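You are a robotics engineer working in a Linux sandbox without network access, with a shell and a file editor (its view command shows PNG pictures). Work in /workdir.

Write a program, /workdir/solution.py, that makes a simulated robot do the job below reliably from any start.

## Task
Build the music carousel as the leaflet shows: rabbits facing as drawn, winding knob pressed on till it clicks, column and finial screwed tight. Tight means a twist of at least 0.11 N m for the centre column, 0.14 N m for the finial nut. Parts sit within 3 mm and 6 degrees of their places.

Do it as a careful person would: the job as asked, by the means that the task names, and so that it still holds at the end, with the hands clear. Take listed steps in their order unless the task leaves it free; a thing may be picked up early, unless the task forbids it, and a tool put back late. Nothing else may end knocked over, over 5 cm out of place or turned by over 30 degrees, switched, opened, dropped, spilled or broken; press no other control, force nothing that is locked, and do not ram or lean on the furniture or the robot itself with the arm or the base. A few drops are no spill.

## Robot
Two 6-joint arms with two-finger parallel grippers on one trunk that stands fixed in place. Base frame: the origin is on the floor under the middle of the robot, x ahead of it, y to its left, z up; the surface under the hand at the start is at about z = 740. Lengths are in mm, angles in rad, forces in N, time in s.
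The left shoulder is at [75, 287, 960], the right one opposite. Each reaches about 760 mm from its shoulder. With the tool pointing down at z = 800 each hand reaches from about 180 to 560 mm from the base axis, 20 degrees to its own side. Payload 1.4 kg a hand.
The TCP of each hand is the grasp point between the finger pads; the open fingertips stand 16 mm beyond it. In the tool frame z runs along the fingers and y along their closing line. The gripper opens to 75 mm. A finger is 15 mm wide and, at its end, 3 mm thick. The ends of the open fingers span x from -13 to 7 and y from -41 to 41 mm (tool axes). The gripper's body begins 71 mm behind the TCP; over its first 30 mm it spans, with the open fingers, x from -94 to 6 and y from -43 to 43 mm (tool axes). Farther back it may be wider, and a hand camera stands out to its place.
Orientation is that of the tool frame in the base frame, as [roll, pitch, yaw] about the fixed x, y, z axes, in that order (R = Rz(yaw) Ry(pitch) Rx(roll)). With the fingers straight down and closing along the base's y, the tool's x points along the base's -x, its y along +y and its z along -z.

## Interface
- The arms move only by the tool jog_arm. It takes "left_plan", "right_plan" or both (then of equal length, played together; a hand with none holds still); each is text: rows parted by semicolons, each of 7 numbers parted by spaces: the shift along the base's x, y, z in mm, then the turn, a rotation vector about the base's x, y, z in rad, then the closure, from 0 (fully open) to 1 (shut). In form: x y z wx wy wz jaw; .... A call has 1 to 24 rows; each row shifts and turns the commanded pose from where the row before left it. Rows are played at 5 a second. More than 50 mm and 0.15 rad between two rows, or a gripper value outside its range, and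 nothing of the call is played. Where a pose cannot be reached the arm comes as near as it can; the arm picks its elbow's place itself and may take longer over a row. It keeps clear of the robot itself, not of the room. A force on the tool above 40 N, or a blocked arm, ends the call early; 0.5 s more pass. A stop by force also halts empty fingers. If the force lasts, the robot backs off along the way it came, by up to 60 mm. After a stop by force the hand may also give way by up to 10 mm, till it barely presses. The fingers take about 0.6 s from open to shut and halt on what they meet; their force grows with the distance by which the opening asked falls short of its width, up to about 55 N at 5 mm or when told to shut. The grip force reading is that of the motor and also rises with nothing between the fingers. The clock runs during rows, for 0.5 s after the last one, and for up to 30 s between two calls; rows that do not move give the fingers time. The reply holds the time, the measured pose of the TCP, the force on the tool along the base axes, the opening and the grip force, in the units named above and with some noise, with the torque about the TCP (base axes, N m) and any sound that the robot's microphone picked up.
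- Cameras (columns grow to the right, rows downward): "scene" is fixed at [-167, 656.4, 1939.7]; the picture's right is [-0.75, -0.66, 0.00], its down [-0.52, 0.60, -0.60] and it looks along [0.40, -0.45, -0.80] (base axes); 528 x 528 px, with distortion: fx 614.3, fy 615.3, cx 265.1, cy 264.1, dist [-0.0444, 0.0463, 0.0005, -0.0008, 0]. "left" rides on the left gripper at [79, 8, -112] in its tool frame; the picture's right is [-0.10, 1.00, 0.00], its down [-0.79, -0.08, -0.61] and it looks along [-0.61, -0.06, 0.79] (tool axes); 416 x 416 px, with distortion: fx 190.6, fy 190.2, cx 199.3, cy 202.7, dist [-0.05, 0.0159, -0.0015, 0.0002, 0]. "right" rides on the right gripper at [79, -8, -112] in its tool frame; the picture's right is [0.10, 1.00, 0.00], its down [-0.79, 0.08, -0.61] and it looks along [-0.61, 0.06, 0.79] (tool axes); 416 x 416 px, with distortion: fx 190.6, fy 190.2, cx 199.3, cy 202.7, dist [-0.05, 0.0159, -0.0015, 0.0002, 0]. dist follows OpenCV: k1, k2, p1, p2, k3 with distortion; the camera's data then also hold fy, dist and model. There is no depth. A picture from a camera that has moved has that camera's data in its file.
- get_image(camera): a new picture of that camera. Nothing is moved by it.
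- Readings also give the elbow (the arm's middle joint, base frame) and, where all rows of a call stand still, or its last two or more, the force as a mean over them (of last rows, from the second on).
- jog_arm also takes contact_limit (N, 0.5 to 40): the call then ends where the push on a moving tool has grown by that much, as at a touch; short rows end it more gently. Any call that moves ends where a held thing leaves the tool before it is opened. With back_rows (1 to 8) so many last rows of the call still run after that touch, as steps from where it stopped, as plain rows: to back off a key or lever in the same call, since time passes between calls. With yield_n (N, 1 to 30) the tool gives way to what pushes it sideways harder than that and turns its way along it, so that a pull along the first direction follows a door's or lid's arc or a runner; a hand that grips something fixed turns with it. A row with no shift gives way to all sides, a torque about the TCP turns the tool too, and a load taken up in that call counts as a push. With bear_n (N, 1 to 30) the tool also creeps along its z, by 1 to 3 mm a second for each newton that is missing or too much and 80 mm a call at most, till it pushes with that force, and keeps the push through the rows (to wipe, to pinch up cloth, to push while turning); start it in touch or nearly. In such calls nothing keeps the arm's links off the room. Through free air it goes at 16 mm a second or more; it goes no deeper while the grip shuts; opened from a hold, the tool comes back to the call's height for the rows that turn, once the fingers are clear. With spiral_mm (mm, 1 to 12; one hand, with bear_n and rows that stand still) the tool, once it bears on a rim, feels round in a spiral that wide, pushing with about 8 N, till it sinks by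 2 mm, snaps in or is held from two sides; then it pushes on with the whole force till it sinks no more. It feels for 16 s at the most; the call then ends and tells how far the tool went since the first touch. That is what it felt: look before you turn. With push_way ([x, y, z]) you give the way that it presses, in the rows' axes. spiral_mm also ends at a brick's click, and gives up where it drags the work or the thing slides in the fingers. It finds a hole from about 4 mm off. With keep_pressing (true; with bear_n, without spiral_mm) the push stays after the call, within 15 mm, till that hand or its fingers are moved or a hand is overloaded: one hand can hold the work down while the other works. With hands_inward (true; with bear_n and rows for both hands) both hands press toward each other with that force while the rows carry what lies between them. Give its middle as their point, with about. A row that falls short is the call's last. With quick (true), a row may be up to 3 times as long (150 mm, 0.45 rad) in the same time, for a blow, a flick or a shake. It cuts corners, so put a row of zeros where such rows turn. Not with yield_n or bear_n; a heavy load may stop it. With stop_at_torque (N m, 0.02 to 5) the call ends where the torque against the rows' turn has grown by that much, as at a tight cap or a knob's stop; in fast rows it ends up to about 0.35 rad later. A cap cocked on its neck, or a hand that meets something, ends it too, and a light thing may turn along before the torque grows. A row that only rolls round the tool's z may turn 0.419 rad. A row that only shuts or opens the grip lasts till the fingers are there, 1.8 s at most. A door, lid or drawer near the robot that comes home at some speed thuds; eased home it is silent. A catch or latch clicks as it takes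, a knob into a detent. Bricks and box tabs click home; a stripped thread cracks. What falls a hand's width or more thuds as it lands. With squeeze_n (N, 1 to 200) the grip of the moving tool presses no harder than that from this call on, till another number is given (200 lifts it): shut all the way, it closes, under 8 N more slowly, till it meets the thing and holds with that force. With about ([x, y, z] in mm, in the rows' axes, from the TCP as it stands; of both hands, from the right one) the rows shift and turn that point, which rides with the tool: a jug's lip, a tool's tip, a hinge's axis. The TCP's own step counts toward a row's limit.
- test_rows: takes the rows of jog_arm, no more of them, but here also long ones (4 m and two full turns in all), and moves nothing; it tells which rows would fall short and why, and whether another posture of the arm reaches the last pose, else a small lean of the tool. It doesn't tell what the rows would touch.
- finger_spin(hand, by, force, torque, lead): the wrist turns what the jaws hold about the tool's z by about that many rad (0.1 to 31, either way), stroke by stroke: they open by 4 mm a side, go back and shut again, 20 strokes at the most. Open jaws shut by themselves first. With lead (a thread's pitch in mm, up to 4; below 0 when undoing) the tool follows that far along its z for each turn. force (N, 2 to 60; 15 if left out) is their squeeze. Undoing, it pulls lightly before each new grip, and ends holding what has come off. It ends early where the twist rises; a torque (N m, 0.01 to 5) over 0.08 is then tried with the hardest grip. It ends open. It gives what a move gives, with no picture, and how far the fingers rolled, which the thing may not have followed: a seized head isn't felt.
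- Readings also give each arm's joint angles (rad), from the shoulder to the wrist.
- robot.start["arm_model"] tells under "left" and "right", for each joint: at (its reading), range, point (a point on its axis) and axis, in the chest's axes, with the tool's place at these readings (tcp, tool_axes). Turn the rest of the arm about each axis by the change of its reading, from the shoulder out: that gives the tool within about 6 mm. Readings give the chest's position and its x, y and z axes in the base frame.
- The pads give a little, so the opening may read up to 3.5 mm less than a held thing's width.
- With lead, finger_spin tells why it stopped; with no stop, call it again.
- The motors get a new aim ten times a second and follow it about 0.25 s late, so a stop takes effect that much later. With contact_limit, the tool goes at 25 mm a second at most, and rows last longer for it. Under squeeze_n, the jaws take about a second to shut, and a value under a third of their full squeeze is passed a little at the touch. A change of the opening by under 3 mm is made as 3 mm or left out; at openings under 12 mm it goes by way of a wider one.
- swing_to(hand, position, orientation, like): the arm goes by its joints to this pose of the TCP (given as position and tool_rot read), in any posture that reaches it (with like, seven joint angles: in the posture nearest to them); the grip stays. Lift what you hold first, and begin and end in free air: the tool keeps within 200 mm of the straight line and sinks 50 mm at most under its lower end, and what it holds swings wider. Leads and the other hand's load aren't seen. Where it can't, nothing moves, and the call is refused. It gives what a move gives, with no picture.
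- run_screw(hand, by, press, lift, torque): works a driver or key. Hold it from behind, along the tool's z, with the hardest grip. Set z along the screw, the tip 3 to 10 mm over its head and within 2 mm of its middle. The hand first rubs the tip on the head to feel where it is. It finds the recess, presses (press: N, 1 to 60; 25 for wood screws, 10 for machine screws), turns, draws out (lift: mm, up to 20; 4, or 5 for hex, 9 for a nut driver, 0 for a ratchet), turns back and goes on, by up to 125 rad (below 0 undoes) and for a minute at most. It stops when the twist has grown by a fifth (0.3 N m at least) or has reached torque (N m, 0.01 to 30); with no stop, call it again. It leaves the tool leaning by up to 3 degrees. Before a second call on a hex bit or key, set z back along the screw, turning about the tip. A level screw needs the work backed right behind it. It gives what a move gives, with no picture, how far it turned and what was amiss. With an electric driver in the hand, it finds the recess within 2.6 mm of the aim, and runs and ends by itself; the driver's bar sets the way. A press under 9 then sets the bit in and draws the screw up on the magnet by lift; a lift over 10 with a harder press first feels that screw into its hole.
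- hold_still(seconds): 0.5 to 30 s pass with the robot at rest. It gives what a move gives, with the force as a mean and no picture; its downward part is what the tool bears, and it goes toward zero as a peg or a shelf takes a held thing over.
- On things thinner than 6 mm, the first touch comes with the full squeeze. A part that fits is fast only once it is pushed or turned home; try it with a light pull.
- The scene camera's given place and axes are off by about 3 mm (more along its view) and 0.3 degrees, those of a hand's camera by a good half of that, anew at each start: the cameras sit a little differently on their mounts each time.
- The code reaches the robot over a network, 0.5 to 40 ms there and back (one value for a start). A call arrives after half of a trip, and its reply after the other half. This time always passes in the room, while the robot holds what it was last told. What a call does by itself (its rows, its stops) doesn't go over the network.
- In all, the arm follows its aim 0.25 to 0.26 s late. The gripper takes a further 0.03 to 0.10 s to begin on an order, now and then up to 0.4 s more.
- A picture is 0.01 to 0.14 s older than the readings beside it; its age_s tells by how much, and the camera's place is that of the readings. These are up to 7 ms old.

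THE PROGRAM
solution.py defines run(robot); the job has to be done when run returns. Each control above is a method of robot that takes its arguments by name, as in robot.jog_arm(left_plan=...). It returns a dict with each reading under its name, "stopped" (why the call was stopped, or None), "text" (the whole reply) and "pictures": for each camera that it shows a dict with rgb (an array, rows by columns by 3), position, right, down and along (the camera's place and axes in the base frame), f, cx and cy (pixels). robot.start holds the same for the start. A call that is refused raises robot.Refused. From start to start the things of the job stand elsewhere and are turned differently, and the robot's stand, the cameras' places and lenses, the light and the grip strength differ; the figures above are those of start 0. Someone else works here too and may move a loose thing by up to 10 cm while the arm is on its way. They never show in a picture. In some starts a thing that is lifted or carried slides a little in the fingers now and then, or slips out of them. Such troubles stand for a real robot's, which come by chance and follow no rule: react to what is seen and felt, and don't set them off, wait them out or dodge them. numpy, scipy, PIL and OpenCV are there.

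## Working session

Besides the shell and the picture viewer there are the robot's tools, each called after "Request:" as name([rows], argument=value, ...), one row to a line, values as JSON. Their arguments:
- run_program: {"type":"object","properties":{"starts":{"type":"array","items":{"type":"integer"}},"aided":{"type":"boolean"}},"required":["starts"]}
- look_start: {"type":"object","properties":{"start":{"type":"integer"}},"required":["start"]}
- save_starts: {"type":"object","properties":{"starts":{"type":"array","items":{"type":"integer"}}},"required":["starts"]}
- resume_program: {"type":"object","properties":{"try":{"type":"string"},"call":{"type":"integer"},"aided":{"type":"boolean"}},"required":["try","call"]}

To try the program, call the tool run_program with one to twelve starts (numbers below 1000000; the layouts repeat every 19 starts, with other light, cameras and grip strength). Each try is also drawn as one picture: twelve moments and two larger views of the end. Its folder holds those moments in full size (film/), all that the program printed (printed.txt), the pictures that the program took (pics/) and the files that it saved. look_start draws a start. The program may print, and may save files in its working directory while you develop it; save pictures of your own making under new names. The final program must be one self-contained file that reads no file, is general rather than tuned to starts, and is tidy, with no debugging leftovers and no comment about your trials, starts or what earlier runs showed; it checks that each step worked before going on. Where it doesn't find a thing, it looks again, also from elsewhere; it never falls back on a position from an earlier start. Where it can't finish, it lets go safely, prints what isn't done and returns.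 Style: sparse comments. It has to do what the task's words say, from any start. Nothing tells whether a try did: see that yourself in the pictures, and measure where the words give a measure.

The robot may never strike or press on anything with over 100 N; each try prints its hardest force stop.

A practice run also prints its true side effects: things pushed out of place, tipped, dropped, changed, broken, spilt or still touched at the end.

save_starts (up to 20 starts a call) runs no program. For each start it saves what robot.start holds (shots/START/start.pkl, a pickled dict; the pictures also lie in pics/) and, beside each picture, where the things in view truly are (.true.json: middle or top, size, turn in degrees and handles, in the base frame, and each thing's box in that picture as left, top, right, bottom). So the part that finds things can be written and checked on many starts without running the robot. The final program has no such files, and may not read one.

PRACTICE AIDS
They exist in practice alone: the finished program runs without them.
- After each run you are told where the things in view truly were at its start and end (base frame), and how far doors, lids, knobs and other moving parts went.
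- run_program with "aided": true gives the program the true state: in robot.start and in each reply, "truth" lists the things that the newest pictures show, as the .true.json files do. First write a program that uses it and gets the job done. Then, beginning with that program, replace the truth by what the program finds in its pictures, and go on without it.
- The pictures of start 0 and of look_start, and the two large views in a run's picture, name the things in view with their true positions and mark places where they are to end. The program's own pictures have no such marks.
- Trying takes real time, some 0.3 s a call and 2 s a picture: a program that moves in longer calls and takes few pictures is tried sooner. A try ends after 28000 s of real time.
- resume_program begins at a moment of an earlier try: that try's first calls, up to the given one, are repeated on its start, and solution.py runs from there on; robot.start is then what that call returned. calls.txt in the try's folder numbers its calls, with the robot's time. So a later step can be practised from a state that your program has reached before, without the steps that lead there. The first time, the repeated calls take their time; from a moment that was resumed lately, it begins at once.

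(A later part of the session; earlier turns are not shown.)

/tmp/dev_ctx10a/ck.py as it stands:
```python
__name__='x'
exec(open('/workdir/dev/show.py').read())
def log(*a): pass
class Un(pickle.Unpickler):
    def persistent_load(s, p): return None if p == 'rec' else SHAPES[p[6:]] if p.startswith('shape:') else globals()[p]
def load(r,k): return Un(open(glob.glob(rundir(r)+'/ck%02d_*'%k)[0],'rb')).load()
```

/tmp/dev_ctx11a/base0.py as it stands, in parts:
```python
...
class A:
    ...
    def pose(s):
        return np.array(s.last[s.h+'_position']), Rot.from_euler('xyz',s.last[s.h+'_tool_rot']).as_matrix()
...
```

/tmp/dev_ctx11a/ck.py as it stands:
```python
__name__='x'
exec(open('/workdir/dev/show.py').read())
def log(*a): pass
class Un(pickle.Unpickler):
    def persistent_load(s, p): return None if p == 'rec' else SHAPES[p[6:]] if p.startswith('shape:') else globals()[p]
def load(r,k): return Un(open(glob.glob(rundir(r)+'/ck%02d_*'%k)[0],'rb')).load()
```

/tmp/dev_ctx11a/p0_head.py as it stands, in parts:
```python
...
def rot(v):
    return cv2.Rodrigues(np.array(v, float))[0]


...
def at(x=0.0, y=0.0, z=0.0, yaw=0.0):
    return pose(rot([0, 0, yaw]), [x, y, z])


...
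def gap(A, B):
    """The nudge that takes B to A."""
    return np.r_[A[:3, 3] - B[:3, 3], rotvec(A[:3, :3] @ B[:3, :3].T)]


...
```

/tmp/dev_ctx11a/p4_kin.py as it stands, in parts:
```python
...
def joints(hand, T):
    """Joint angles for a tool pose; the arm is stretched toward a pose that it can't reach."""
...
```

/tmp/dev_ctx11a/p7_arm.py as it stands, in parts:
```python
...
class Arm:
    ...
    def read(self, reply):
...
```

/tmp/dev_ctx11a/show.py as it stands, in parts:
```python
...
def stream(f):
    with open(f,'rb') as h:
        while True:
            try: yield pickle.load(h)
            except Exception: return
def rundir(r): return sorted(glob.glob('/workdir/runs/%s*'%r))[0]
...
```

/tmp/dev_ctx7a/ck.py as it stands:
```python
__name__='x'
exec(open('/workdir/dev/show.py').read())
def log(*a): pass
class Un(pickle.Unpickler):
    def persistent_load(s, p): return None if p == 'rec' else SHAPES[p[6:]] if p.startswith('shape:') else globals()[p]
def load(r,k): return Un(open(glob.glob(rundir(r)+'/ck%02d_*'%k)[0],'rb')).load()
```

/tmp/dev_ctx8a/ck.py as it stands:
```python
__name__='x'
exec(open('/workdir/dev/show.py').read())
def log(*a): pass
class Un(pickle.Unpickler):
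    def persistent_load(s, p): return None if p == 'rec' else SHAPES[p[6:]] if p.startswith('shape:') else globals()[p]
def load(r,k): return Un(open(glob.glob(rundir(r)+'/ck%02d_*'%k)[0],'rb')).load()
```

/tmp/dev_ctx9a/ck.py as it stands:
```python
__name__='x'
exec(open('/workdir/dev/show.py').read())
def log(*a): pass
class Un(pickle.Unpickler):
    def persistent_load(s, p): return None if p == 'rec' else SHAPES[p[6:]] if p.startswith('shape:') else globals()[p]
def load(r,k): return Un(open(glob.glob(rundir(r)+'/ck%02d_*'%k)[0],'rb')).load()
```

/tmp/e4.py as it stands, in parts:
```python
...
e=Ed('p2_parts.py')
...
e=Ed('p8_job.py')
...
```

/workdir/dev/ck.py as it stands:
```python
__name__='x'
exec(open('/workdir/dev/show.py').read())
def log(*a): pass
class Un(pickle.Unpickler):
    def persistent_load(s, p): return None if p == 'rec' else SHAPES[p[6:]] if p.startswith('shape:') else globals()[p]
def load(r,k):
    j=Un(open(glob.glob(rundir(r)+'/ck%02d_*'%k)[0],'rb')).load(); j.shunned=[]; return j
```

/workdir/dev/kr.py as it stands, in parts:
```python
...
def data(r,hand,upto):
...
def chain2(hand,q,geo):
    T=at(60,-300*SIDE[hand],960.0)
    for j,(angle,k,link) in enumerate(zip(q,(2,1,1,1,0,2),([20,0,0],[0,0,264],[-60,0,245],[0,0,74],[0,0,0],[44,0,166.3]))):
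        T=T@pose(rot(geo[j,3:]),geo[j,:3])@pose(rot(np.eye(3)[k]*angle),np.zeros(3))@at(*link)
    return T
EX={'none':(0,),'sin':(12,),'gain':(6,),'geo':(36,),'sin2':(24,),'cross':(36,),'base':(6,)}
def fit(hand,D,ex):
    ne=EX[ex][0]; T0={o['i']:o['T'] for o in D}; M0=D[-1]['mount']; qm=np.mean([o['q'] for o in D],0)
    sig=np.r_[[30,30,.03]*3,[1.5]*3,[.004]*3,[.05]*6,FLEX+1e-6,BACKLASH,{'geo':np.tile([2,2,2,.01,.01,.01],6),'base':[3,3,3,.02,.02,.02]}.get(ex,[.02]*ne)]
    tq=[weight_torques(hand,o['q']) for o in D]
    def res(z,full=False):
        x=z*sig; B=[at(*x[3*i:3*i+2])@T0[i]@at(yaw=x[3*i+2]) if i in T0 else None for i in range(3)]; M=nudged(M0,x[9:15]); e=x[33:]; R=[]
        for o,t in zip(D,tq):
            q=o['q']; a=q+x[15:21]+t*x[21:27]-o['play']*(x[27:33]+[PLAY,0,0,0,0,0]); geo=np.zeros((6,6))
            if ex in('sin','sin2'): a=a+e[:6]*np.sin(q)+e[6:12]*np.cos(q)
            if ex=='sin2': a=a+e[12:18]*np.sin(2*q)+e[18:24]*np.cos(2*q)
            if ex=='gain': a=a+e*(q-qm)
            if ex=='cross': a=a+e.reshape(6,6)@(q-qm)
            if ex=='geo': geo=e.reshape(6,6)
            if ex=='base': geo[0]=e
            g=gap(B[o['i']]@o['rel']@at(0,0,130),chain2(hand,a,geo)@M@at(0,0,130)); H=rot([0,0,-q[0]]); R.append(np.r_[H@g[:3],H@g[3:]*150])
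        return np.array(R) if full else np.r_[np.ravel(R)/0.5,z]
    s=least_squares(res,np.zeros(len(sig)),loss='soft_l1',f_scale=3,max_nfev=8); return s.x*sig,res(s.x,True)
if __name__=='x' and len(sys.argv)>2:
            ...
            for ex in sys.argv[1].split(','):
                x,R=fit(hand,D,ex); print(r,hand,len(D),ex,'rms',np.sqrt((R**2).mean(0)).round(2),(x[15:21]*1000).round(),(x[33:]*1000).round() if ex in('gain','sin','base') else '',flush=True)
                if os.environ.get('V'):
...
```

```bash
cd /workdir && sed -i 's/n2=min(\[int(f.split(._.)\[-1\]\[:-4\]) for f in glob.glob(d+.\/ck%02d_\*.%upto)\]+\[9999\])/n2=min([int(f.split("_")[-1][:-4])+9 for f in glob.glob(d+"\/ck%02d_*"%upto)]+[9999])/; s/((.left.,9),)/(("left",4),)/' dev/kr.py && V=1 python dev/kr.py none 031_start125 033_start144; python dev/kr.py gain,sin,sin2,cross,base,geo 031_start125 033_start144
```

```text
031_start125 left 29 none rms [3.03 1.99 1.03 0.75 2.55 1.13] [  5.   7. -17. -65.  21.  27.] 
   6 2 [-0.54  0.31  1.59  0.87  0.01 -0.01] [-1.  1.] [-0.  -0.4  1.6  0.8 -1.9 -1.3]
   8 2 [-0.67  0.21  1.87  0.61 -0.38 -0.55] [-1. -1.] [-2.  -0.2  0.3  0.7 -1.3 -2. ]
   10 2 [-0.42  0.31  1.79  0.7   0.26  0.52] [1. 1.] [-0.4  0.   1.7  0.4 -2.5 -1.2]
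   12 1 [-0.36  1.15  0.66  1.26 -0.08 -0.45] [ 1. -0.] [ 4.2  3.1  0.6  1.6 -2.4  2.7]
   24 1 [-0.39  1.16  0.82  1.09 -0.11 -0.47] [-1. -1.] [ 3.5  4.9 -0.9 -0.1 -1.2  0.3]
   30 0 [-0.73  0.38  1.91  0.78 -0.21 -0.86] [-1.  1.] [-1.4 -0.3  0.1 -0.6 -1.5 -0.5]
   32 0 [-0.26  0.54  1.68  1.01 -0.03  0.38] [1. 1.] [-1.4 -0.9 -0.6 -0.9 -2.9 -0.3]
   35 0 [-0.27  0.64  1.76  0.84 -0.02  0.38] [-0.  1.] [-1.8 -0.5 -0.3 -1.1 -2.8 -0.1]
   42 0 [-0.27  0.59  1.75  0.9  -0.02  0.37] [0. 0.] [-1.2 -0.5 -0.7 -1.  -3.  -0.2]
   44 0 [-0.8   0.64  1.63  0.98 -0.03 -0.44] [-1. -1.] [ 0.6 -0.3 -0.8 -1.2 -2.1 -0.7]
   48 0 [-0.79  0.67  1.64  0.93 -0.04 -0.44] [ 1. -1.] [ 0.6 -0.1 -0.9 -1.1 -2.3 -0.5]
   54 0 [-0.79  0.6   1.6   1.03 -0.04 -0.44] [ 1. -1.] [ 0.8  0.1 -1.2 -0.7 -2.3 -0.3]
   56 1 [0.19 0.62 1.7  0.83 0.07 0.83] [1. 1.] [-6.5 -1.1  1.4 -0.6 -3.2 -1.1]
   60 1 [0.17 0.7  1.77 0.69 0.07 0.82] [-0. -1.] [-6.4 -1.1  1.8 -0.9 -3.1 -1.1]
   64 1 [0.17 0.65 1.75 0.75 0.07 0.82] [-1. -1.] [-6.5 -0.8  1.3 -0.8 -2.9 -1.3]
   66 0 [-0.88  0.76  1.21  1.14 -0.09 -0.52] [-1. -1.] [ 1.4  0.4 -0.8 -1.  -1.3 -0.8]
   70 0 [-0.85  0.77  1.24  1.09 -0.08 -0.5 ] [1. 1.] [ 1.   0.5 -1.3 -0.7 -1.3 -0.6]
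   76 0 [-0.85  0.86  1.36  0.88 -0.08 -0.5 ] [1. 1.] [ 0.4  0.4 -0.3 -0.3 -1.8 -0.7]
   80 0 [-0.85  0.8   1.29  1.   -0.08 -0.5 ] [1. 1.] [ 0.5  0.6 -1.2 -0.3 -1.5 -0.8]
   82 1 [-0.04  0.63  1.69  0.91 -0.02  0.33] [1. 1.] [-5.4 -1.9  0.4 -0.7 -2.9 -1. ]
   85 1 [-0.05  0.72  1.75  0.77 -0.02  0.33] [-1.  0.] [-5.4 -2.1  0.9 -0.8 -2.9 -1.2]
   89 1 [-0.05  0.68  1.73  0.83 -0.02  0.33] [-0.  1.] [-5.3 -1.8  0.5 -0.8 -3.  -1.2]
   91 0 [-0.79  0.73  1.48  1.02 -0.02 -0.7 ] [-1.  1.] [ 0.5 -0.1 -1.  -0.3 -2.2 -0.5]
   95 0 [-0.78  0.76  1.5   0.97 -0.02 -0.69] [ 1. -1.] [ 0.  -0.  -1.1 -0.4 -2.1 -0.5]
   98 0 [-0.78  0.79  1.52  0.92 -0.02 -0.69] [1. 1.] [-0.3  0.3 -0.8 -0.2 -2.2 -0.5]
   102 0 [-0.78  0.72  1.47  1.05 -0.02 -0.69] [1. 1.] [ 0.5  0.4 -1.2 -0.  -2.4 -0.4]
   104 1 [0.09 1.09 0.81 1.11 0.1  0.45] [1. 1.] [ 1.8  4.9 -1.3  0.7 -4.1  2.3]
   107 1 [0.07 1.12 0.93 0.98 0.1  0.46] [-1.  1.] [ 0.8  4.3 -0.9  0.2 -3.7  1.8]
   111 1 [0.07 1.11 0.88 1.05 0.1  0.46] [-1.  0.] [ 1.6  4.6 -1.4  0.2 -3.7  1.2]
033_start144 left 27 none rms [4.   1.78 1.43 0.32 0.58 0.79] [ 17.  -8.   5. -93.  29.  54.] 
   6 1 [-0.53  0.31  1.58  0.87  0.01 -0.  ] [-1.  0.] [-8.2 -6.6  1.7 -0.2  1.2 -1.2]
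   8 2 [-0.67  0.21  1.87  0.6  -0.39 -0.56] [-1. -1.] [12.2  0.   0.1 -0.5  0.1 -0.8]
   12 1 [-0.37  1.18  0.59  1.3  -0.1  -0.45] [ 1. -1.] [ 2.2  5.2 -3.3 -0.1  0.2  1.3]
   17 1 [-0.39  1.16  0.82  1.1  -0.1  -0.47] [-1. -1.] [-1.3  1.2 -2.1 -0.   1.   0.6]
   29 0 [-0.71  0.38  1.89  0.79 -0.23 -0.86] [-1.  1.] [-0.6  0.4  0.9 -0.3  0.2  0.2]
   31 0 [-0.27  0.54  1.68  1.02 -0.02  0.38] [0. 1.] [ 1.2 -0.5  0.3  0.5 -0.   0.2]
   34 0 [-0.27  0.64  1.76  0.84 -0.02  0.37] [0. 1.] [ 1.2  0.2  0.7  0.1 -0.1  0.4]
   38 0 [-0.27  0.59  1.76  0.89 -0.01  0.37] [0. 1.] [ 1.5  0.3  0.4  0.  -0.3  0.5]
   40 0 [-0.76  0.66  1.59  0.98 -0.03 -0.42] [-1. -1.] [-0.7  0.6  0.5 -0.2  0.7  0.1]
   43 0 [-0.76  0.7   1.6   0.92 -0.04 -0.42] [ 1. -1.] [-0.7  0.2  0.2 -0.3  0.4  0.2]
   52 0 [-0.75  0.64  1.56  1.03 -0.03 -0.42] [0. 0.] [-0.5  0.5 -0.1  0.3  0.3  0.5]
   54 1 [0.19 0.63 1.7  0.83 0.07 0.83] [0. 1.] [-5.  -0.5  1.7  0.2 -0.1 -1.2]
   59 1 [0.17 0.7  1.77 0.68 0.06 0.81] [-0. -1.] [-5.1 -0.6  1.6 -0.1  0.2 -1.2]
   63 1 [0.17 0.65 1.75 0.74 0.05 0.81] [-1. -0.] [-5.1 -0.3  1.4 -0.   0.3 -1.2]
   65 0 [-0.84  0.81  1.11  1.2  -0.08 -0.5 ] [-1. -1.] [-1.1 -0.7 -0.6 -0.6  1.2  0.4]
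   69 0 [-0.83  0.82  1.16  1.13 -0.09 -0.49] [ 1. -1.] [-1.3 -0.8 -1.  -0.3  1.1  0.3]
   74 0 [-0.83  0.91  1.28  0.93 -0.09 -0.49] [ 0. -1.] [-1.7 -1.1 -0.5 -0.   0.7  0.2]
   78 0 [-0.83  0.85  1.21  1.06 -0.09 -0.49] [ 0. -0.] [-1.7 -0.6 -1.   0.2  0.9  0.3]
   80 1 [-0.04  0.63  1.7   0.9  -0.02  0.34] [1. 1.] [-6.  -1.2  1.6  0.2 -0.1 -1. ]
   83 1 [-0.05  0.73  1.74  0.77 -0.02  0.33] [-1.  1.] [-6.4 -1.2  1.5  0.2  0.1 -1.2]
   87 1 [-0.05  0.7   1.71  0.84 -0.02  0.33] [-1.  0.] [-6.  -1.   1.4  0.1 -0.1 -1.2]
   89 0 [-0.76  0.77  1.41  1.05 -0.02 -0.68] [-1.  0.] [-1.1 -0.3 -0.2  0.5  0.5  0.4]
   93 0 [-0.75  0.8   1.43  1.01 -0.02 -0.67] [ 1. -1.] [-1.2 -0.2 -0.5  0.6  0.5  0.4]
   104 0 [-0.75  0.76  1.38  1.09 -0.02 -0.67] [1. 1.] [-0.9 -0.  -0.5  0.8  0.2  0.4]
   106 1 [0.1  1.1  0.79 1.16 0.15 0.71] [1. 1.] [ 0.9  1.5 -2.8 -0.2 -0.9  1.3]
   109 1 [0.06 1.13 0.89 1.04 0.14 0.71] [-1. -1.] [-0.1  1.1 -2.3 -0.3 -0.4  1. ]
   113 1 [0.06 1.13 0.85 1.1  0.13 0.71] [-1. -1.] [ 0.5  1.1 -2.5 -0.1 -0.4  0.8]
031_start125 left 29 gain rms [2.83 2.   1.03 0.75 2.64 1.13] [  5.   6. -17. -65.  21.  27.] [ 2.  2.  2. -1. -0.  0.]
031_start125 left 29 sin rms [3.32 2.17 1.02 0.74 3.02 1.1 ] [  3.   5. -14. -54.  18.  23.] [ 1.  2. -2. -7. -0. -0.  1. -0. -1. -5.  3.  3.]
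031_start125 left 29 sin2 rms [1.98 1.99 1.1  0.6  1.19 1.11] [  6.   1. -10. -60.  17.  27.] 
031_start125 left 29 cross rms [2.42 1.23 1.02 0.74 2.96 0.84] [  4.   7. -17. -63.  20.  26.] 
031_start125 left 29 base rms [3.11 2.01 1.15 0.77 2.5  1.14] [  4.   5. -18. -64.  19.  27.] [ -82.  122. -560.   -1.    2.    1.]
031_start125 left 29 geo rms [3.48 2.06 1.13 0.73 2.62 1.07] [  3.   4. -17. -55.  17.  23.] 
033_start144 left 27 gain rms [3.55 1.81 1.01 0.3  0.67 0.78] [ 15.  -8.   5. -93.  29.  52.] [ 1. 10.  4. -6. -1.  2.]
033_start144 left 27 sin rms [3.53 3.   1.11 0.47 1.99 0.87] [  1.   5. -15. -60.  21.  26.] [ 2.  2. -2. -9. -0.  0.  1. -1. -2. -4.  3.  3.]
033_start144 left 27 sin2 rms [3.55 3.25 1.02 0.45 2.55 0.82] [ -1.   4. -12. -52.  19.  23.] 
033_start144 left 27 cross rms [2.38 1.02 0.48 0.3  0.73 0.52] [  6.  -6.   2. -91.  27.  38.] 
033_start144 left 27 base rms [3.83 1.71 1.56 0.34 0.5  0.8 ] [ 15.  -7.   4. -91.  32.  54.] [-274.   24. -309.    3.   -2.    2.]
033_start144 left 27 geo rms [3.69 2.84 1.26 0.47 1.73 0.82] [  0.   3. -17. -61.  20.  25.] 
```

```bash
cd /workdir && python dev/show.py 031_start125 1.6 2 0 12 56 104 82
```

```text
[12, 56, 82, 104]
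```

View /workdir/v/a.png

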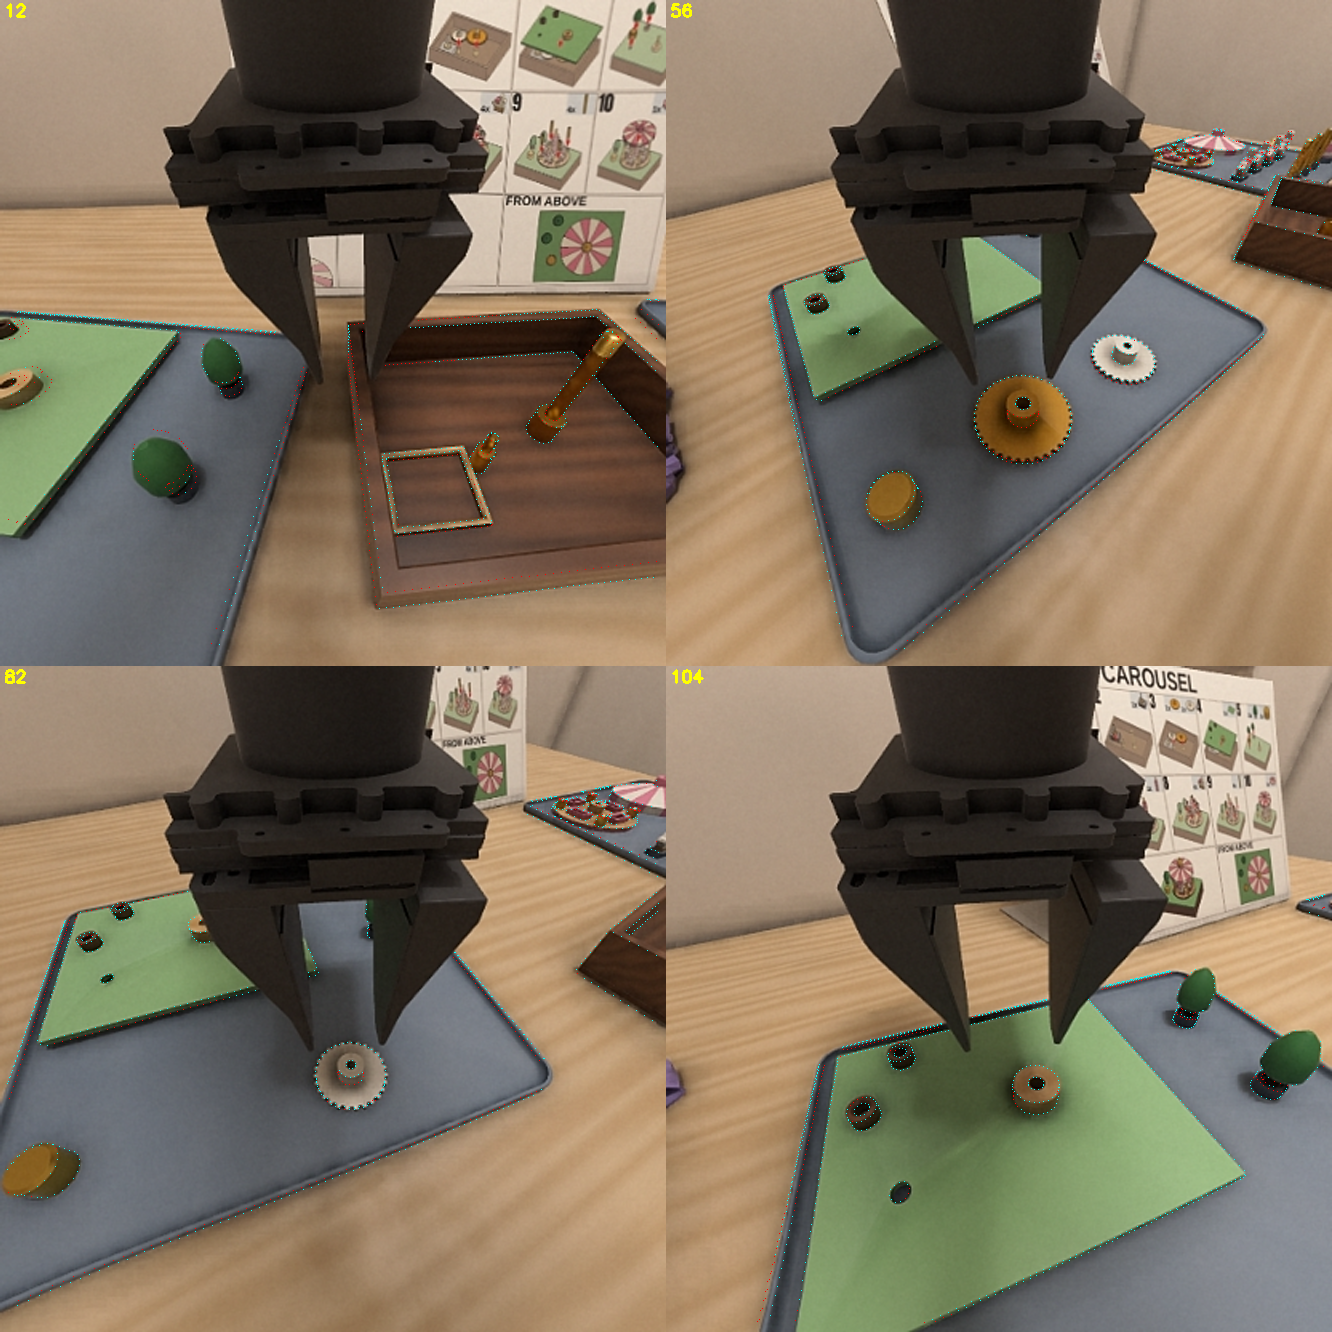

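```bash
cd /workdir && python - <<'E'
s=open('dev/kr.py').read()
s=s.replace("'base':(6,)}","'base':(6,),'tool':(6,),'split':(6,),'kappa':(1,),'both':(12,)}")
s=s.replace("'base':[3,3,3,.02,.02,.02]}","'base':[3,3,3,.02,.02,.02],'tool':[8,8,8,.06,.06,.06],'split':[.05]*6,'kappa':[1],'both':[8,8,8,.06,.06,.06]+[.03]*6}")
s=s.replace("g=gap(B[o['i']]@o['rel']@at(0,0,130),chain2(hand,a,geo)@M@at(0,0,130));","""F=chain2(hand,a,geo)
            if ex in('tool','both'): F=F@pose(rot(e[3:6]),e[:3])
            if ex in('split','both'): F=pose(chain2(hand,a+e[-6:],geo)[:3,:3]@(rot(e[3:6]) if ex=='both' else np.eye(3)),F[:3,3])
            if ex=='kappa': F=pose(F[:3,:3],chain2(hand,q+(1+e[0])*(a-q),geo)[:3,3])
            g=gap(B[o['i']]@o['rel']@at(0,0,130),F@M@at(0,0,130));""")
s=s.replace("(x[33:]*1000).round() if ex in('gain','sin','base') else ''","x[33:].round(3)*np.where(np.abs(x[33:])<0.2,1000,1) if len(x)<46 else '',(x[21:27]*1000).round(1)").replace("max_nfev=8","max_nfev=14")
open('dev/kr.py','w').write(s)
E
python dev/kr.py none,tool,split,kappa 031_start125 033_start144 033_start133 033_start136
```

```text
031_start125 left 29 none rms [1.12 0.68 0.73 0.47 0.61 1.12] [  12.  -20.   34. -110.   30.   45.] [] [ 0.   1.2 -1.7 -0.1  0.9  0. ]
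031_start125 left 29 tool rms [1.14 0.7  0.71 0.48 0.58 1.1 ] [  13.  -15.   35. -115.   30.   19.] [-1.68  0.97 -4.95 -5.    0.   26.  ] [-0.   1.  -1.6 -0.3  0.2  0. ]
031_start125 left 29 split rms [0.88 0.68 0.77 0.46 0.69 1.08] [  16.  -41.   47. -135.   38.   43.] [ 3.  7.  7.  7. -9.  6.] [-0.   1.8 -0.  -0.2  1.5  0. ]
031_start125 left 29 kappa rms [0.83 0.64 0.76 0.46 0.69 1.08] [   5.  -41.   39. -109.   29.   45.] [0.32] [-0.   1.8  0.6 -0.   2.  -0. ]
033_start144 left 27 none rms [2.23 1.72 1.31 0.3  0.52 0.95] [ 15. -13.  11. -94.  29.  51.] [] [-0.   0.5  0.  -0.1  0.   0. ]
033_start144 left 27 tool rms [1.8  1.82 0.65 0.31 0.46 0.89] [  12.  -14.   35. -125.   33.   19.] [-0.88  3.   -7.37 -5.    1.   28.  ] [ 0.   1.  -0.  -0.1  0.1 -0. ]
033_start144 left 27 split rms [1.01 1.74 0.72 0.31 0.76 0.83] [  23.  -60.   71. -166.   68.   19.] [  2.  11.  11.  11. -37.  35.] [ 0.   2.9  0.   0.5 -0.2 -0. ]
033_start144 left 27 kappa rms [1.93 1.88 0.79 0.27 0.7  0.94] [   9.  -50.   47. -112.   30.   46.] [0.27] [-0.   2.1  0.2  0.5  0.1  0. ]
033_start133 left 24 none rms [0.5  0.49 0.68 0.94 0.37 0.2 ] [ -1.  -1.   5.  22. -20.  41.] [] [ 0.   0.5  0.2  0.5 -0.1  0. ]
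033_start133 left 24 tool rms [0.31 0.39 0.71 0.58 0.38 0.17] [ -2.  -8.   5.  33. -19.  19.] [  0.91   2.32   1.14  -5.   -10.    21.  ] [-0.   1.1 -0.6  3.8 -0.3 -0. ]
033_start133 left 24 split rms [0.35 0.45 0.6  0.58 0.38 0.16] [ -5. -11.   9.  26. -28.  42.] [ 8.  2.  2.  2. 10.  4.] [-0.   1.1 -0.4  4.2 -0.6 -0. ]
033_start133 left 24 kappa rms [0.45 0.48 0.68 0.94 0.38 0.2 ] [ -3.   3.  -0.  25. -20.  39.] [0.21] [ 0.   0.4  0.1  0.5 -0.1 -0. ]
033_start136 left 26 none rms [0.18 0.29 0.73 0.48 0.29 0.17] [ -5.   3.  -5. -37.   7. -10.] [] [0.  0.4 0.2 4.2 1.5 0. ]
033_start136 left 26 tool rms [0.2  0.3  0.73 0.47 0.3  0.17] [ -5.   6.  -6. -38.   7.  -4.] [-2.56  0.61 -2.36 -4.   -9.   -7.  ] [0.  0.2 0.2 3.8 1.7 0. ]
033_start136 left 26 split rms [0.21 0.32 0.69 0.44 0.26 0.17] [ -8.  -1.  -3. -39.  -3.   3.] [13.  1.  1.  1. 10. -5.] [ 0.   0.5  0.3  5.4  1.7 -0. ]
033_start136 left 26 kappa rms [0.19 0.31 0.72 0.45 0.29 0.17] [-15.  -2.  -2. -36.   6.  -7.] [197.] [0.  0.4 0.4 3.6 1.8 0. ]
```

```bash
cd /workdir && sed -i 's/max_nfev=14/max_nfev=40/' dev/kr.py && V=1 python dev/kr.py none 031_start125 | cut -c1-120;  python dev/kr.py none,tool,split,kappa,cross,geo 031_start125 033_start144
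```

```text
031_start125 left 29 none rms [1.12 0.68 0.73 0.47 0.6  1.12] [  13.  -20.   35. -110.   30.   45.] [] [-0.   1.2 -1.7  
   6 2 [-0.54  0.31  1.59  0.87  0.01 -0.01] [-1.  1.] [-0.3 -0.6  1.1 -0.   1.3  0.3]
   8 2 [-0.67  0.21  1.87  0.61 -0.38 -0.55] [-1. -1.] [-0.   0.7 -0.3  0.1  0.6 -0.7]
   10 2 [-0.42  0.31  1.79  0.7   0.26  0.52] [1. 1.] [ 0.2 -0.1  0.8 -0.2  1.9  0.4]
   12 1 [-0.36  1.15  0.66  1.26 -0.08 -0.45] [ 1. -0.] [ 0.3 -0.3  1.4  1.9 -0.8  1.8]
   24 1 [-0.39  1.16  0.82  1.09 -0.11 -0.47] [-1. -1.] [ 0.9  1.3 -0.2  0.2  0.3 -0.6]
   30 0 [-0.73  0.38  1.91  0.78 -0.21 -0.86] [-1.  1.] [ 0.4  0.3 -0.  -0.3  0.4  0.3]
   32 0 [-0.26  0.54  1.68  1.01 -0.03  0.38] [1. 1.] [ 0.5  0.5  0.5 -0.4  0.1  0.6]
   35 0 [-0.27  0.64  1.76  0.84 -0.02  0.38] [-0.  1.] [ 1.4  0.8  0.1 -0.5 -0.   0.6]
   42 0 [-0.27  0.59  1.75  0.9  -0.02  0.37] [0. 0.] [ 1.4  1.   0.  -0.4  0.   0.6]
   44 0 [-0.8   0.64  1.63  0.98 -0.03 -0.44] [-1. -1.] [ 0.2 -0.3 -0.2 -0.5  0.3 -0.1]
   48 0 [-0.79  0.67  1.64  0.93 -0.04 -0.44] [ 1. -1.] [ 0.7  0.1 -0.4 -0.3  0.   0.5]
   54 0 [-0.79  0.6   1.6   1.03 -0.04 -0.44] [ 1. -1.] [ 0.2  0.3 -0.4 -0.   0.1  0.5]
   56 1 [0.19 0.62 1.7  0.83 0.07 0.83] [1. 1.] [-0.9 -0.6  1.4 -0.   0.2 -2. ]
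   60 1 [0.17 0.7  1.77 0.69 0.07 0.82] [-0. -1.] [-0.1 -0.4  1.1 -0.2  0.2 -2. ]
   64 1 [0.17 0.65 1.75 0.75 0.07 0.82] [-1. -1.] [-0.8 -0.2  1.1 -0.2  0.5 -2.3]
   66 0 [-0.88  0.76  1.21  1.14 -0.09 -0.52] [-1. -1.] [-1.1 -0.6 -0.2 -0.6  0.8 -0.1]
   70 0 [-0.85  0.77  1.24  1.09 -0.08 -0.5 ] [1. 1.] [-0.8 -0.4 -0.7 -0.4  0.6  0.3]
   76 0 [-0.85  0.86  1.36  0.88 -0.08 -0.5 ] [1. 1.] [-0.1 -0.6 -0.3 -0.   0.1  0.2]
   80 0 [-0.85  0.8   1.29  1.   -0.08 -0.5 ] [1. 1.] [-0.9 -0.4 -0.7 -0.   0.5  0.1]
   82 1 [-0.04  0.63  1.69  0.91 -0.02  0.33] [1. 1.] [-2.3 -0.7  1.1 -0.2 -0.1 -1.8]
   85 1 [-0.05  0.72  1.75  0.77 -0.02  0.33] [-1.  0.] [-1.4 -0.9  0.8 -0.2 -0.3 -2.2]
   89 1 [-0.05  0.68  1.73  0.83 -0.02  0.33] [-0.  1.] [-1.9 -0.6  0.9 -0.3 -0.2 -2.1]
   91 0 [-0.79  0.73  1.48  1.02 -0.02 -0.7 ] [-1.  1.] [-0.2 -0.9 -0.5  0.3 -0.   0.1]
   95 0 [-0.78  0.76  1.5   0.97 -0.02 -0.69] [ 1. -1.] [ 0.2 -0.5 -0.8  0.4 -0.2  0.5]
   98 0 [-0.78  0.79  1.52  0.92 -0.02 -0.69] [1. 1.] [ 0.1 -0.3 -0.7  0.5 -0.3  0.3]
   102 0 [-0.78  0.72  1.47  1.05 -0.02 -0.69] [1. 1.] [-0.1 -0.2 -0.5  0.6 -0.3  0.5]
   104 1 [0.09 1.09 0.81 1.11 0.1  0.45] [1. 1.] [ 2.2  1.5 -0.7  0.5 -1.   1.5]
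   107 1 [0.07 1.12 0.93 0.98 0.1  0.46] [-1.  1.] [ 2.3  0.8 -0.5  0.2 -0.8  0.9]
   111 1 [0.07 1.11 0.88 1.05 0.1  0.46] [-1.  0.] [ 2.4  1.2 -0.7  0.2 -0.7  0.3]
031_start125 left 29 none rms [1.12 0.68 0.73 0.47 0.6  1.12] [  13.  -20.   35. -110.   30.   45.] [] [-0.   1.2 -1.7  0.1  0.9 -0. ]
031_start125 left 29 tool rms [1.14 0.7  0.71 0.48 0.58 1.1 ] [  13.  -15.   35. -115.   30.   19.] [-1.68  0.97 -4.95 -5.    0.   26.  ] [-0.   1.  -1.6 -0.3  0.2  0. ]
031_start125 left 29 split rms [0.88 0.68 0.77 0.46 0.69 1.08] [  16.  -41.   47. -135.   38.   43.] [ 3.  7.  7.  7. -9.  6.] [-0.   1.8 -0.  -0.2  1.5  0. ]
031_start125 left 29 kappa rms [0.82 0.67 0.76 0.46 0.7  1.07] [   3.  -41.   40. -109.   29.   45.] [0.32] [-0.   1.8  0.5 -0.   2.1 -0. ]
031_start125 left 29 cross rms [0.39 0.47 0.56 0.32 0.35 0.46] [   6.  -40.   49. -107.   27.   27.]  [ 0.   1.   0.1  2.1  0.2 -0. ]
031_start125 left 29 geo rms [0.66 0.54 0.57 0.4  0.41 0.64] [  12.  -10.   27. -102.   33.   43.]  [-0.   0.3 -0.1  1.9  1.3 -0. ]
033_start144 left 27 none rms [1.49 1.9  0.55 0.33 0.57 0.89] [  15.  -34.   54. -123.   33.   44.] [] [-0.   1.9 -2.5  3.8 -0.8  0. ]
033_start144 left 27 tool rms [1.49 1.92 0.53 0.35 0.53 0.86] [  15.  -25.   57. -131.   34.   17.] [-0.25 -0.78 -8.04 -7.    2.   27.  ] [-0.   1.6 -2.5  3.3 -1.5  0. ]
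033_start144 left 27 split rms [1.02 1.74 0.72 0.31 0.76 0.83] [  23.  -60.   71. -166.   68.   19.] [  2.  11.  11.  11. -37.  35.] [-0.   2.9  0.   0.5 -0.2  0. ]
033_start144 left 27 kappa rms [0.99 1.83 0.66 0.31 0.77 0.85] [   5.  -58.   52. -116.   33.   46.] [0.51] [ 0.   2.6  0.8  3.3  0.7 -0. ]
033_start144 left 27 cross rms [0.43 0.64 0.38 0.28 0.35 0.37] [   4.  -48.   77. -119.   30.   32.]  [-0.  -0.1  0.   2.7  0.2 -0. ]
033_start144 left 27 geo rms [0.97 1.03 0.43 0.26 0.41 0.53] [  16.  -20.   41. -121.   30.   47.]  [ 0.   0.6 -0.1  1.1 -0.3 -0. ]
```

```bash
cd /workdir && cat > dev/kx.py <<'E'
__name__='y'
import sys
argv=sys.argv[1:]; sys.argv=sys.argv[:1]
exec(open('/workdir/dev/kr.py').read())
from multiprocessing import Pool
def one(a):
    r,hand,upto=a; D=data(r,hand,upto)
    if len(D)<12: return ''
    D=D[:70]; s=''
    for ex in ('none','cross'):
        x,R=fit(hand,D,ex); s+='%s %s %d %s rms %s %s\n'%(r,hand,len(D),ex,np.sqrt((R**2).mean(0)).round(2),(x[15:21]*1000).round())
    C=(x[33:].reshape(6,6)*1000).round().astype(int)
    return s+' '.join(str(c) for c in C)
import __main__; __main__.one=one; one.__module__='__main__'
with Pool(2) as p:
    for x in p.imap(one,[(r,h,u) for r in argv for h,u in (('left',4),('right',14))]): print(x,flush=True)
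E
time python dev/kx.py 031_start125 033_start144 033_start131 033_start132 033_start134 033_start135 033_start137 033_start143 2>&1 | cut -c1-200
```

```text
031_start125 left 29 none rms [1.12 0.68 0.73 0.47 0.6  1.12] [  13.  -20.   35. -110.   30.   45.]
031_start125 left 29 cross rms [0.39 0.47 0.56 0.32 0.35 0.46] [   6.  -40.   49. -107.   27.   27.]
[17 10 -7 -2 -6  3] [-24   7   5  -1   9   5] [ 33  24  -2   2 -10  -7] [-16 -35  -1  -2  -9   5] [-12  20  19  11 -12   6] [  1   7   3 -13 -11   9]
031_start125 right 42 none rms [1.83 0.98 0.7  0.93 0.58 0.32] [-49.  -4.   6.  74.  24.   4.]
031_start125 right 42 cross rms [1.03 0.59 0.67 0.32 0.41 0.33] [-41.   5.  20.  61.  24.   6.]
[ 3  0  6 -1 -6 -2] [ 4 13 39  0 -5  1] [ -9 -11 -57  -1   8  -1] [  7 -19   6 -11  -2   0] [ 14  -6  -9  -8 -10  -2] [ 1 -5 -2  1 -2 -2]
033_start144 left 27 none rms [1.49 1.9  0.55 0.33 0.57 0.89] [  15.  -34.   54. -123.   33.   44.]
033_start144 left 27 cross rms [0.43 0.64 0.38 0.28 0.35 0.37] [   4.  -48.   77. -119.   30.   32.]
[ 37  13  -5   6 -23  -4] [-21  23  17   6   8   3] [ 32  27 -18   5 -18  -4] [-17 -46   3 -11 -10   4] [-4 17 10  8 -7  3] [ 32   6  -1  -6 -15  -3]
033_start144 right 40 none rms [1.56 0.72 0.69 0.98 0.57 0.32] [-51.  -9.  16.  68.  25.   4.]
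033_start144 right 40 cross rms [0.8  0.41 0.63 0.29 0.41 0.33] [-44.   1.  16.  66.  24.   3.]
[ 1  4  8  1 -3 -2] [ 4  7 33  5 -3 -1] [ -9  -7 -48  -9   3   1] [  7 -16   5  -8  -5  -1] [13 -1 -4 -1 -5 -1] [-3 -4 -4  0 -3 -1]
033_start131 left 28 none rms [0.24 0.35 1.09 0.47 0.3  0.19] [-14.  16.  -4.   6. -62. -45.]
033_start131 left 28 cross rms [0.16 0.21 0.38 0.12 0.15 0.15] [-13.  -7.   0.   3. -63. -44.]
[ 2  6  7  5 -1  0] [-15   5  10   4   3   7] [11 -3 -4 -4 -2 -8] [  5 -12  -9  -4   3  -2] [ 16   4   3   2 -11   1] [ 1 -3 -3 -5 -3 -1]
033_start131 right 43 none rms [0.64 0.53 1.21 0.6  0.58 0.37] [-29. -11.  14.  54. -11.  51.]
033_start131 right 43 cross rms [0.39 0.27 0.47 0.21 0.2  0.18] [-28.  -2.  15.  61.  -9.  53.]
[ -1  -9 -10  -4   0   0] [19  4 13  4 -1  0] [-14   3 -10  -5   1   0] [  5 -20 -18 -12   1   0] [ 9 -2 -3  0 -8  0] [-4 -1  0  8 -2 -1]
033_start132 left 28 none rms [0.24 0.38 1.08 0.57 0.39 0.24] [ -3.  11.  -4. -16.   1.  17.]
033_start132 left 28 cross rms [0.15 0.25 0.43 0.14 0.22 0.16] [ -3. -15.   2. -19.  -0.  17.]
[ 3  4  5  3 -1  1] [-16   6  10   9  -2   8] [ 8  5  2 -6 -5 -7] [  3 -20 -17  -8   4   2] [ 12   5   5   4 -17   5] [ -5  -6  -5 -10  -2   6]
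033_start132 right 45 none rms [0.32 0.4  0.48 0.49 0.25 0.21] [ 17. -19.  14. -57.  30.  47.]
033_start132 right 45 cross rms [0.25 0.28 0.31 0.14 0.19 0.16] [ 19. -21.  12. -56.  32.  50.]
[ 3 -3 -2  1 -1  0] [ 7 -1  1 -4  0  0] [-7 13  8 10  1  0] [  0 -22 -17 -17   2   1] [ 9  0  0 -1 -9  1] [ 1 -3 -1  4 -2  1]
033_start134 left 25 none rms [0.19 0.41 0.93 0.38 0.28 0.16] [ 6.  6. -2. -3. 43. 32.]
033_start134 left 25 cross rms [0.17 0.2  0.31 0.14 0.17 0.12] [ 8. -4.  4. -7. 41. 35.]
[-1  9  9  5  7  2] [-5  6  2 -3 -2  3] [-4  1 -1 -6 -2 -1] [  3 -13  -8   1  -6   2] [ 10   3   1  -2 -13   1] [-4  7  5  2 -6  5]
033_start134 right 42 none rms [0.35 0.41 0.6  0.32 0.42 0.2 ] [ -7. -11.  12.  19.  23.  84.]
033_start134 right 42 cross rms [0.24 0.28 0.4  0.15 0.21 0.14] [ -5. -13.  17.  22.  23.  87.]
[ 3 -1  0  1  1 -1] [13  4  5  0 -2 -1] [-14   9   3   4   1   2] [  8 -25 -19 -13   0  -1] [ 4  2  0  0 -7  0] [ 0  1  1  5  2 -1]
033_start135 left 27 none rms [0.31 0.38 0.98 0.47 0.29 0.2 ] [-10.  13.  -4.  29. -29.  25.]
033_start135 left 27 cross rms [0.21 0.28 0.45 0.16 0.18 0.18] [ -9.  -8.  10.  21. -30.  27.]
[ 3  8  7  6 -1  0] [-7 10 15  3  3  1] [  1 -12 -12  -1  -7   0] [  9 -10 -10  -8   0  -3] [ 10   9   7   4 -12   4] [-4  4  1 -3  3  3]
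033_start135 right 52 none rms [0.39 0.59 0.72 0.66 0.38 0.2 ] [ 15. -26.  11. -50. -17.  -5.]
033_start135 right 52 cross rms [0.18 0.41 0.6  0.28 0.2  0.19] [ 16. -16.  20. -46. -16.  -2.]
[7 3 7 4 1 1] [ 7  2 -6 -6 -1  0] [-7 13  5  6  1  0] [  4 -21 -10 -13   0  -1] [ 9  3  1 -1 -5  0] [5 3 2 4 1 1]
033_start137 left 28 none rms [0.16 0.31 0.76 0.32 0.27 0.15] [ -0.   1.   7. -30.   6. -20.]
033_start137 left 28 cross rms [0.16 0.23 0.2  0.14 0.18 0.13] [ -0.  -4.   4. -26.   6. -20.]
[-1  2  2  1 -2  2] [-12   3   0   6   0   3] [ 5 -1  1 -8 -1  0] [  3  -6 -11 -10  -1  -1] [  7   1   1   2 -10   2] [ 0 -5 -4 -3 -1  2]
033_start137 right 46 none rms [0.52 0.66 1.14 0.83 0.49 0.33] [  9. -30.  11. -67.  15.   7.]
033_start137 right 46 cross rms [0.25 0.46 0.58 0.28 0.26 0.27] [ 13. -27.  27. -62.  18.  12.]
[11 -7 -2  1  1  0] [12  8  0 -6  0  1] [-9  8 -3  5  2 -3] [  3 -25 -11 -15   2   2] [13 -3 -5 -6 -8  0] [ 6 -1  3  8  2  0]
033_start143 left 27 none rms [0.24 0.41 0.96 0.42 0.27 0.25] [ -9.  -1.   8. -22. -24.  18.]
033_start143 left 27 cross rms [0.19 0.21 0.35 0.14 0.18 0.18] [ -8. -13.   5. -18. -24.  19.]
[ 0 14 10  6 -3  0] [-14   4   4   6  -3   5] [ 5  5  6 -4 -1 -4] [  5 -14 -14 -11   3   1] [ 13   5   2   1 -14   2] [-2  7  1 -6 -7  1]
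033_start143 right 45 none rms [0.35 0.55 0.71 0.53 0.28 0.26] [ -6. -16.  19. -31. -14. -31.]
033_start143 right 45 cross rms [0.3  0.42 0.41 0.16 0.21 0.19] [ -1. -14.  14. -25. -12. -27.]
[ 2 -6 -3 -1  1  0] [10  2  0 -3  0  0] [-8  7  8  9  0 -1] [  1 -19 -17 -17   5   1] [10 -2 -4 -6 -8  0] [ 2  0  1  1 -2  0]
real	2m1.275s
user	3m56.672s
sys	0m0.127s
```

```bash
cd /workdir && python - <<'E'
__name__='x'
exec(open('/workdir/dev/ck.py').read())
for r in ['031_start125','033_start133','033_start136','033_start131']:
    for c in stream(rundir(r)+'/calls.pkl'):
        if c[0] in (0,11,55,103):
            rep=c[3]; 
            if c[0]==0: print(r,[k for k in rep if 'chest' in k or 'joint' in k], [l for l in rep['text'].split('\n') if 'chest' in l])
            l=[l for l in rep['text'].split('\n') if l.startswith('left_joint')]
            if 'left_tool_rot' in rep:
                R = Rotation.from_euler("xyz", rep["left_tool_rot"]).as_matrix()
                print(c[0],joints('left',pose(R,rep['left_position'])).round(3).tolist(),l)
        if c[0]>104: break
E
```

```text
031_start125 ['left_joint angles', 'right_joint angles', 'chest position', 'chest axes'] ['chest position: [-0.1, 0.1, 960.1]', 'chest axes: [[1.0, 0.0004, 0.0], [-0.0004, 1.0, 0.0], [0.0, 0.0, 1.0]]']
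0 [0.44, 0.092, 1.767, 1.276, -0.011, 0.435] ['left_joint angles: [-0.44, 0.093, 0.0, 1.766, 1.274, 1.583, -0.433]']
11 [-0.363, 1.157, 0.649, 1.265, -0.085, -0.455] ['left_joint angles: [0.363, 1.154, 0.0, 0.654, 1.262, 1.655, 0.454]']
55 [0.19, 0.625, 1.702, 0.829, 0.073, 0.826] ['left_joint angles: [-0.19, 0.625, 0.0, 1.703, 0.827, 1.497, -0.826]']
103 [0.091, 1.09, 0.806, 1.11, 0.096, 0.445] ['left_joint angles: [-0.091, 1.089, 0.0, 0.806, 1.11, 1.475, -0.445]']
033_start133 ['left_joint angles', 'right_joint angles', 'chest position', 'chest axes'] ['chest position: [-0.1, 0.0, 959.9]', 'chest axes: [[1.0, 0.0, 0.0], [0.0, 1.0, 0.0], [0.0, 0.0, 1.0]]']
0 [-0.751, 0.257, 1.583, 1.297, -0.005, -0.747] ['left_joint angles: [0.75, 0.257, 0.0, 1.583, 1.297, 1.576, 0.749]']
55 [0.23, 0.475, 2.148, 0.418, 0.102, 0.83] ['left_joint angles: [-0.23, 0.475, 0.0, 2.147, 0.421, 1.468, -0.831]']
103 [0.165, 0.872, 1.206, 0.946, 0.117, 0.771] ['left_joint angles: [-0.166, 0.871, 0.0, 1.206, 0.946, 1.454, -0.771]']
033_start136 ['left_joint angles', 'right_joint angles', 'chest position', 'chest axes'] ['chest position: [-0.2, 0.0, 960.2]', 'chest axes: [[1.0, 0.0, 0.0], [0.0, 1.0, 0.0], [0.0, 0.0, 1.0]]']
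0 [-0.702, 0.166, 1.485, 1.491, 0.005, -0.697] ['left_joint angles: [0.702, 0.166, 0.0, 1.485, 1.492, 1.566, 0.698]']
55 [0.177, 0.553, 2.036, 0.503, 0.057, 0.585] ['left_joint angles: [-0.176, 0.553, 0.0, 2.037, 0.503, 1.515, -0.585]']
033_start131 ['left_joint angles', 'right_joint angles', 'chest position', 'chest axes'] ['chest position: [0.1, 0.0, 960.0]', 'chest axes: [[1.0, 0.0004, 0.0], [-0.0004, 1.0, 0.0], [0.0, 0.0, 1.0]]']
0 [-0.585, 0.354, 1.459, 1.327, -0.006, -0.585] ['left_joint angles: [0.585, 0.354, 0.0, 1.459, 1.326, 1.576, 0.585]']
55 [0.279, 0.571, 1.878, 0.599, 0.126, 0.673] ['left_joint angles: [-0.279, 0.571, 0.0, 1.876, 0.6, 1.443, -0.674]']
103 [-0.828, 0.716, 1.291, 0.997, 0.049, -0.247] ['left_joint angles: [0.827, 0.717, 0.0, 1.29, 0.997, 1.52, 0.248]']
```

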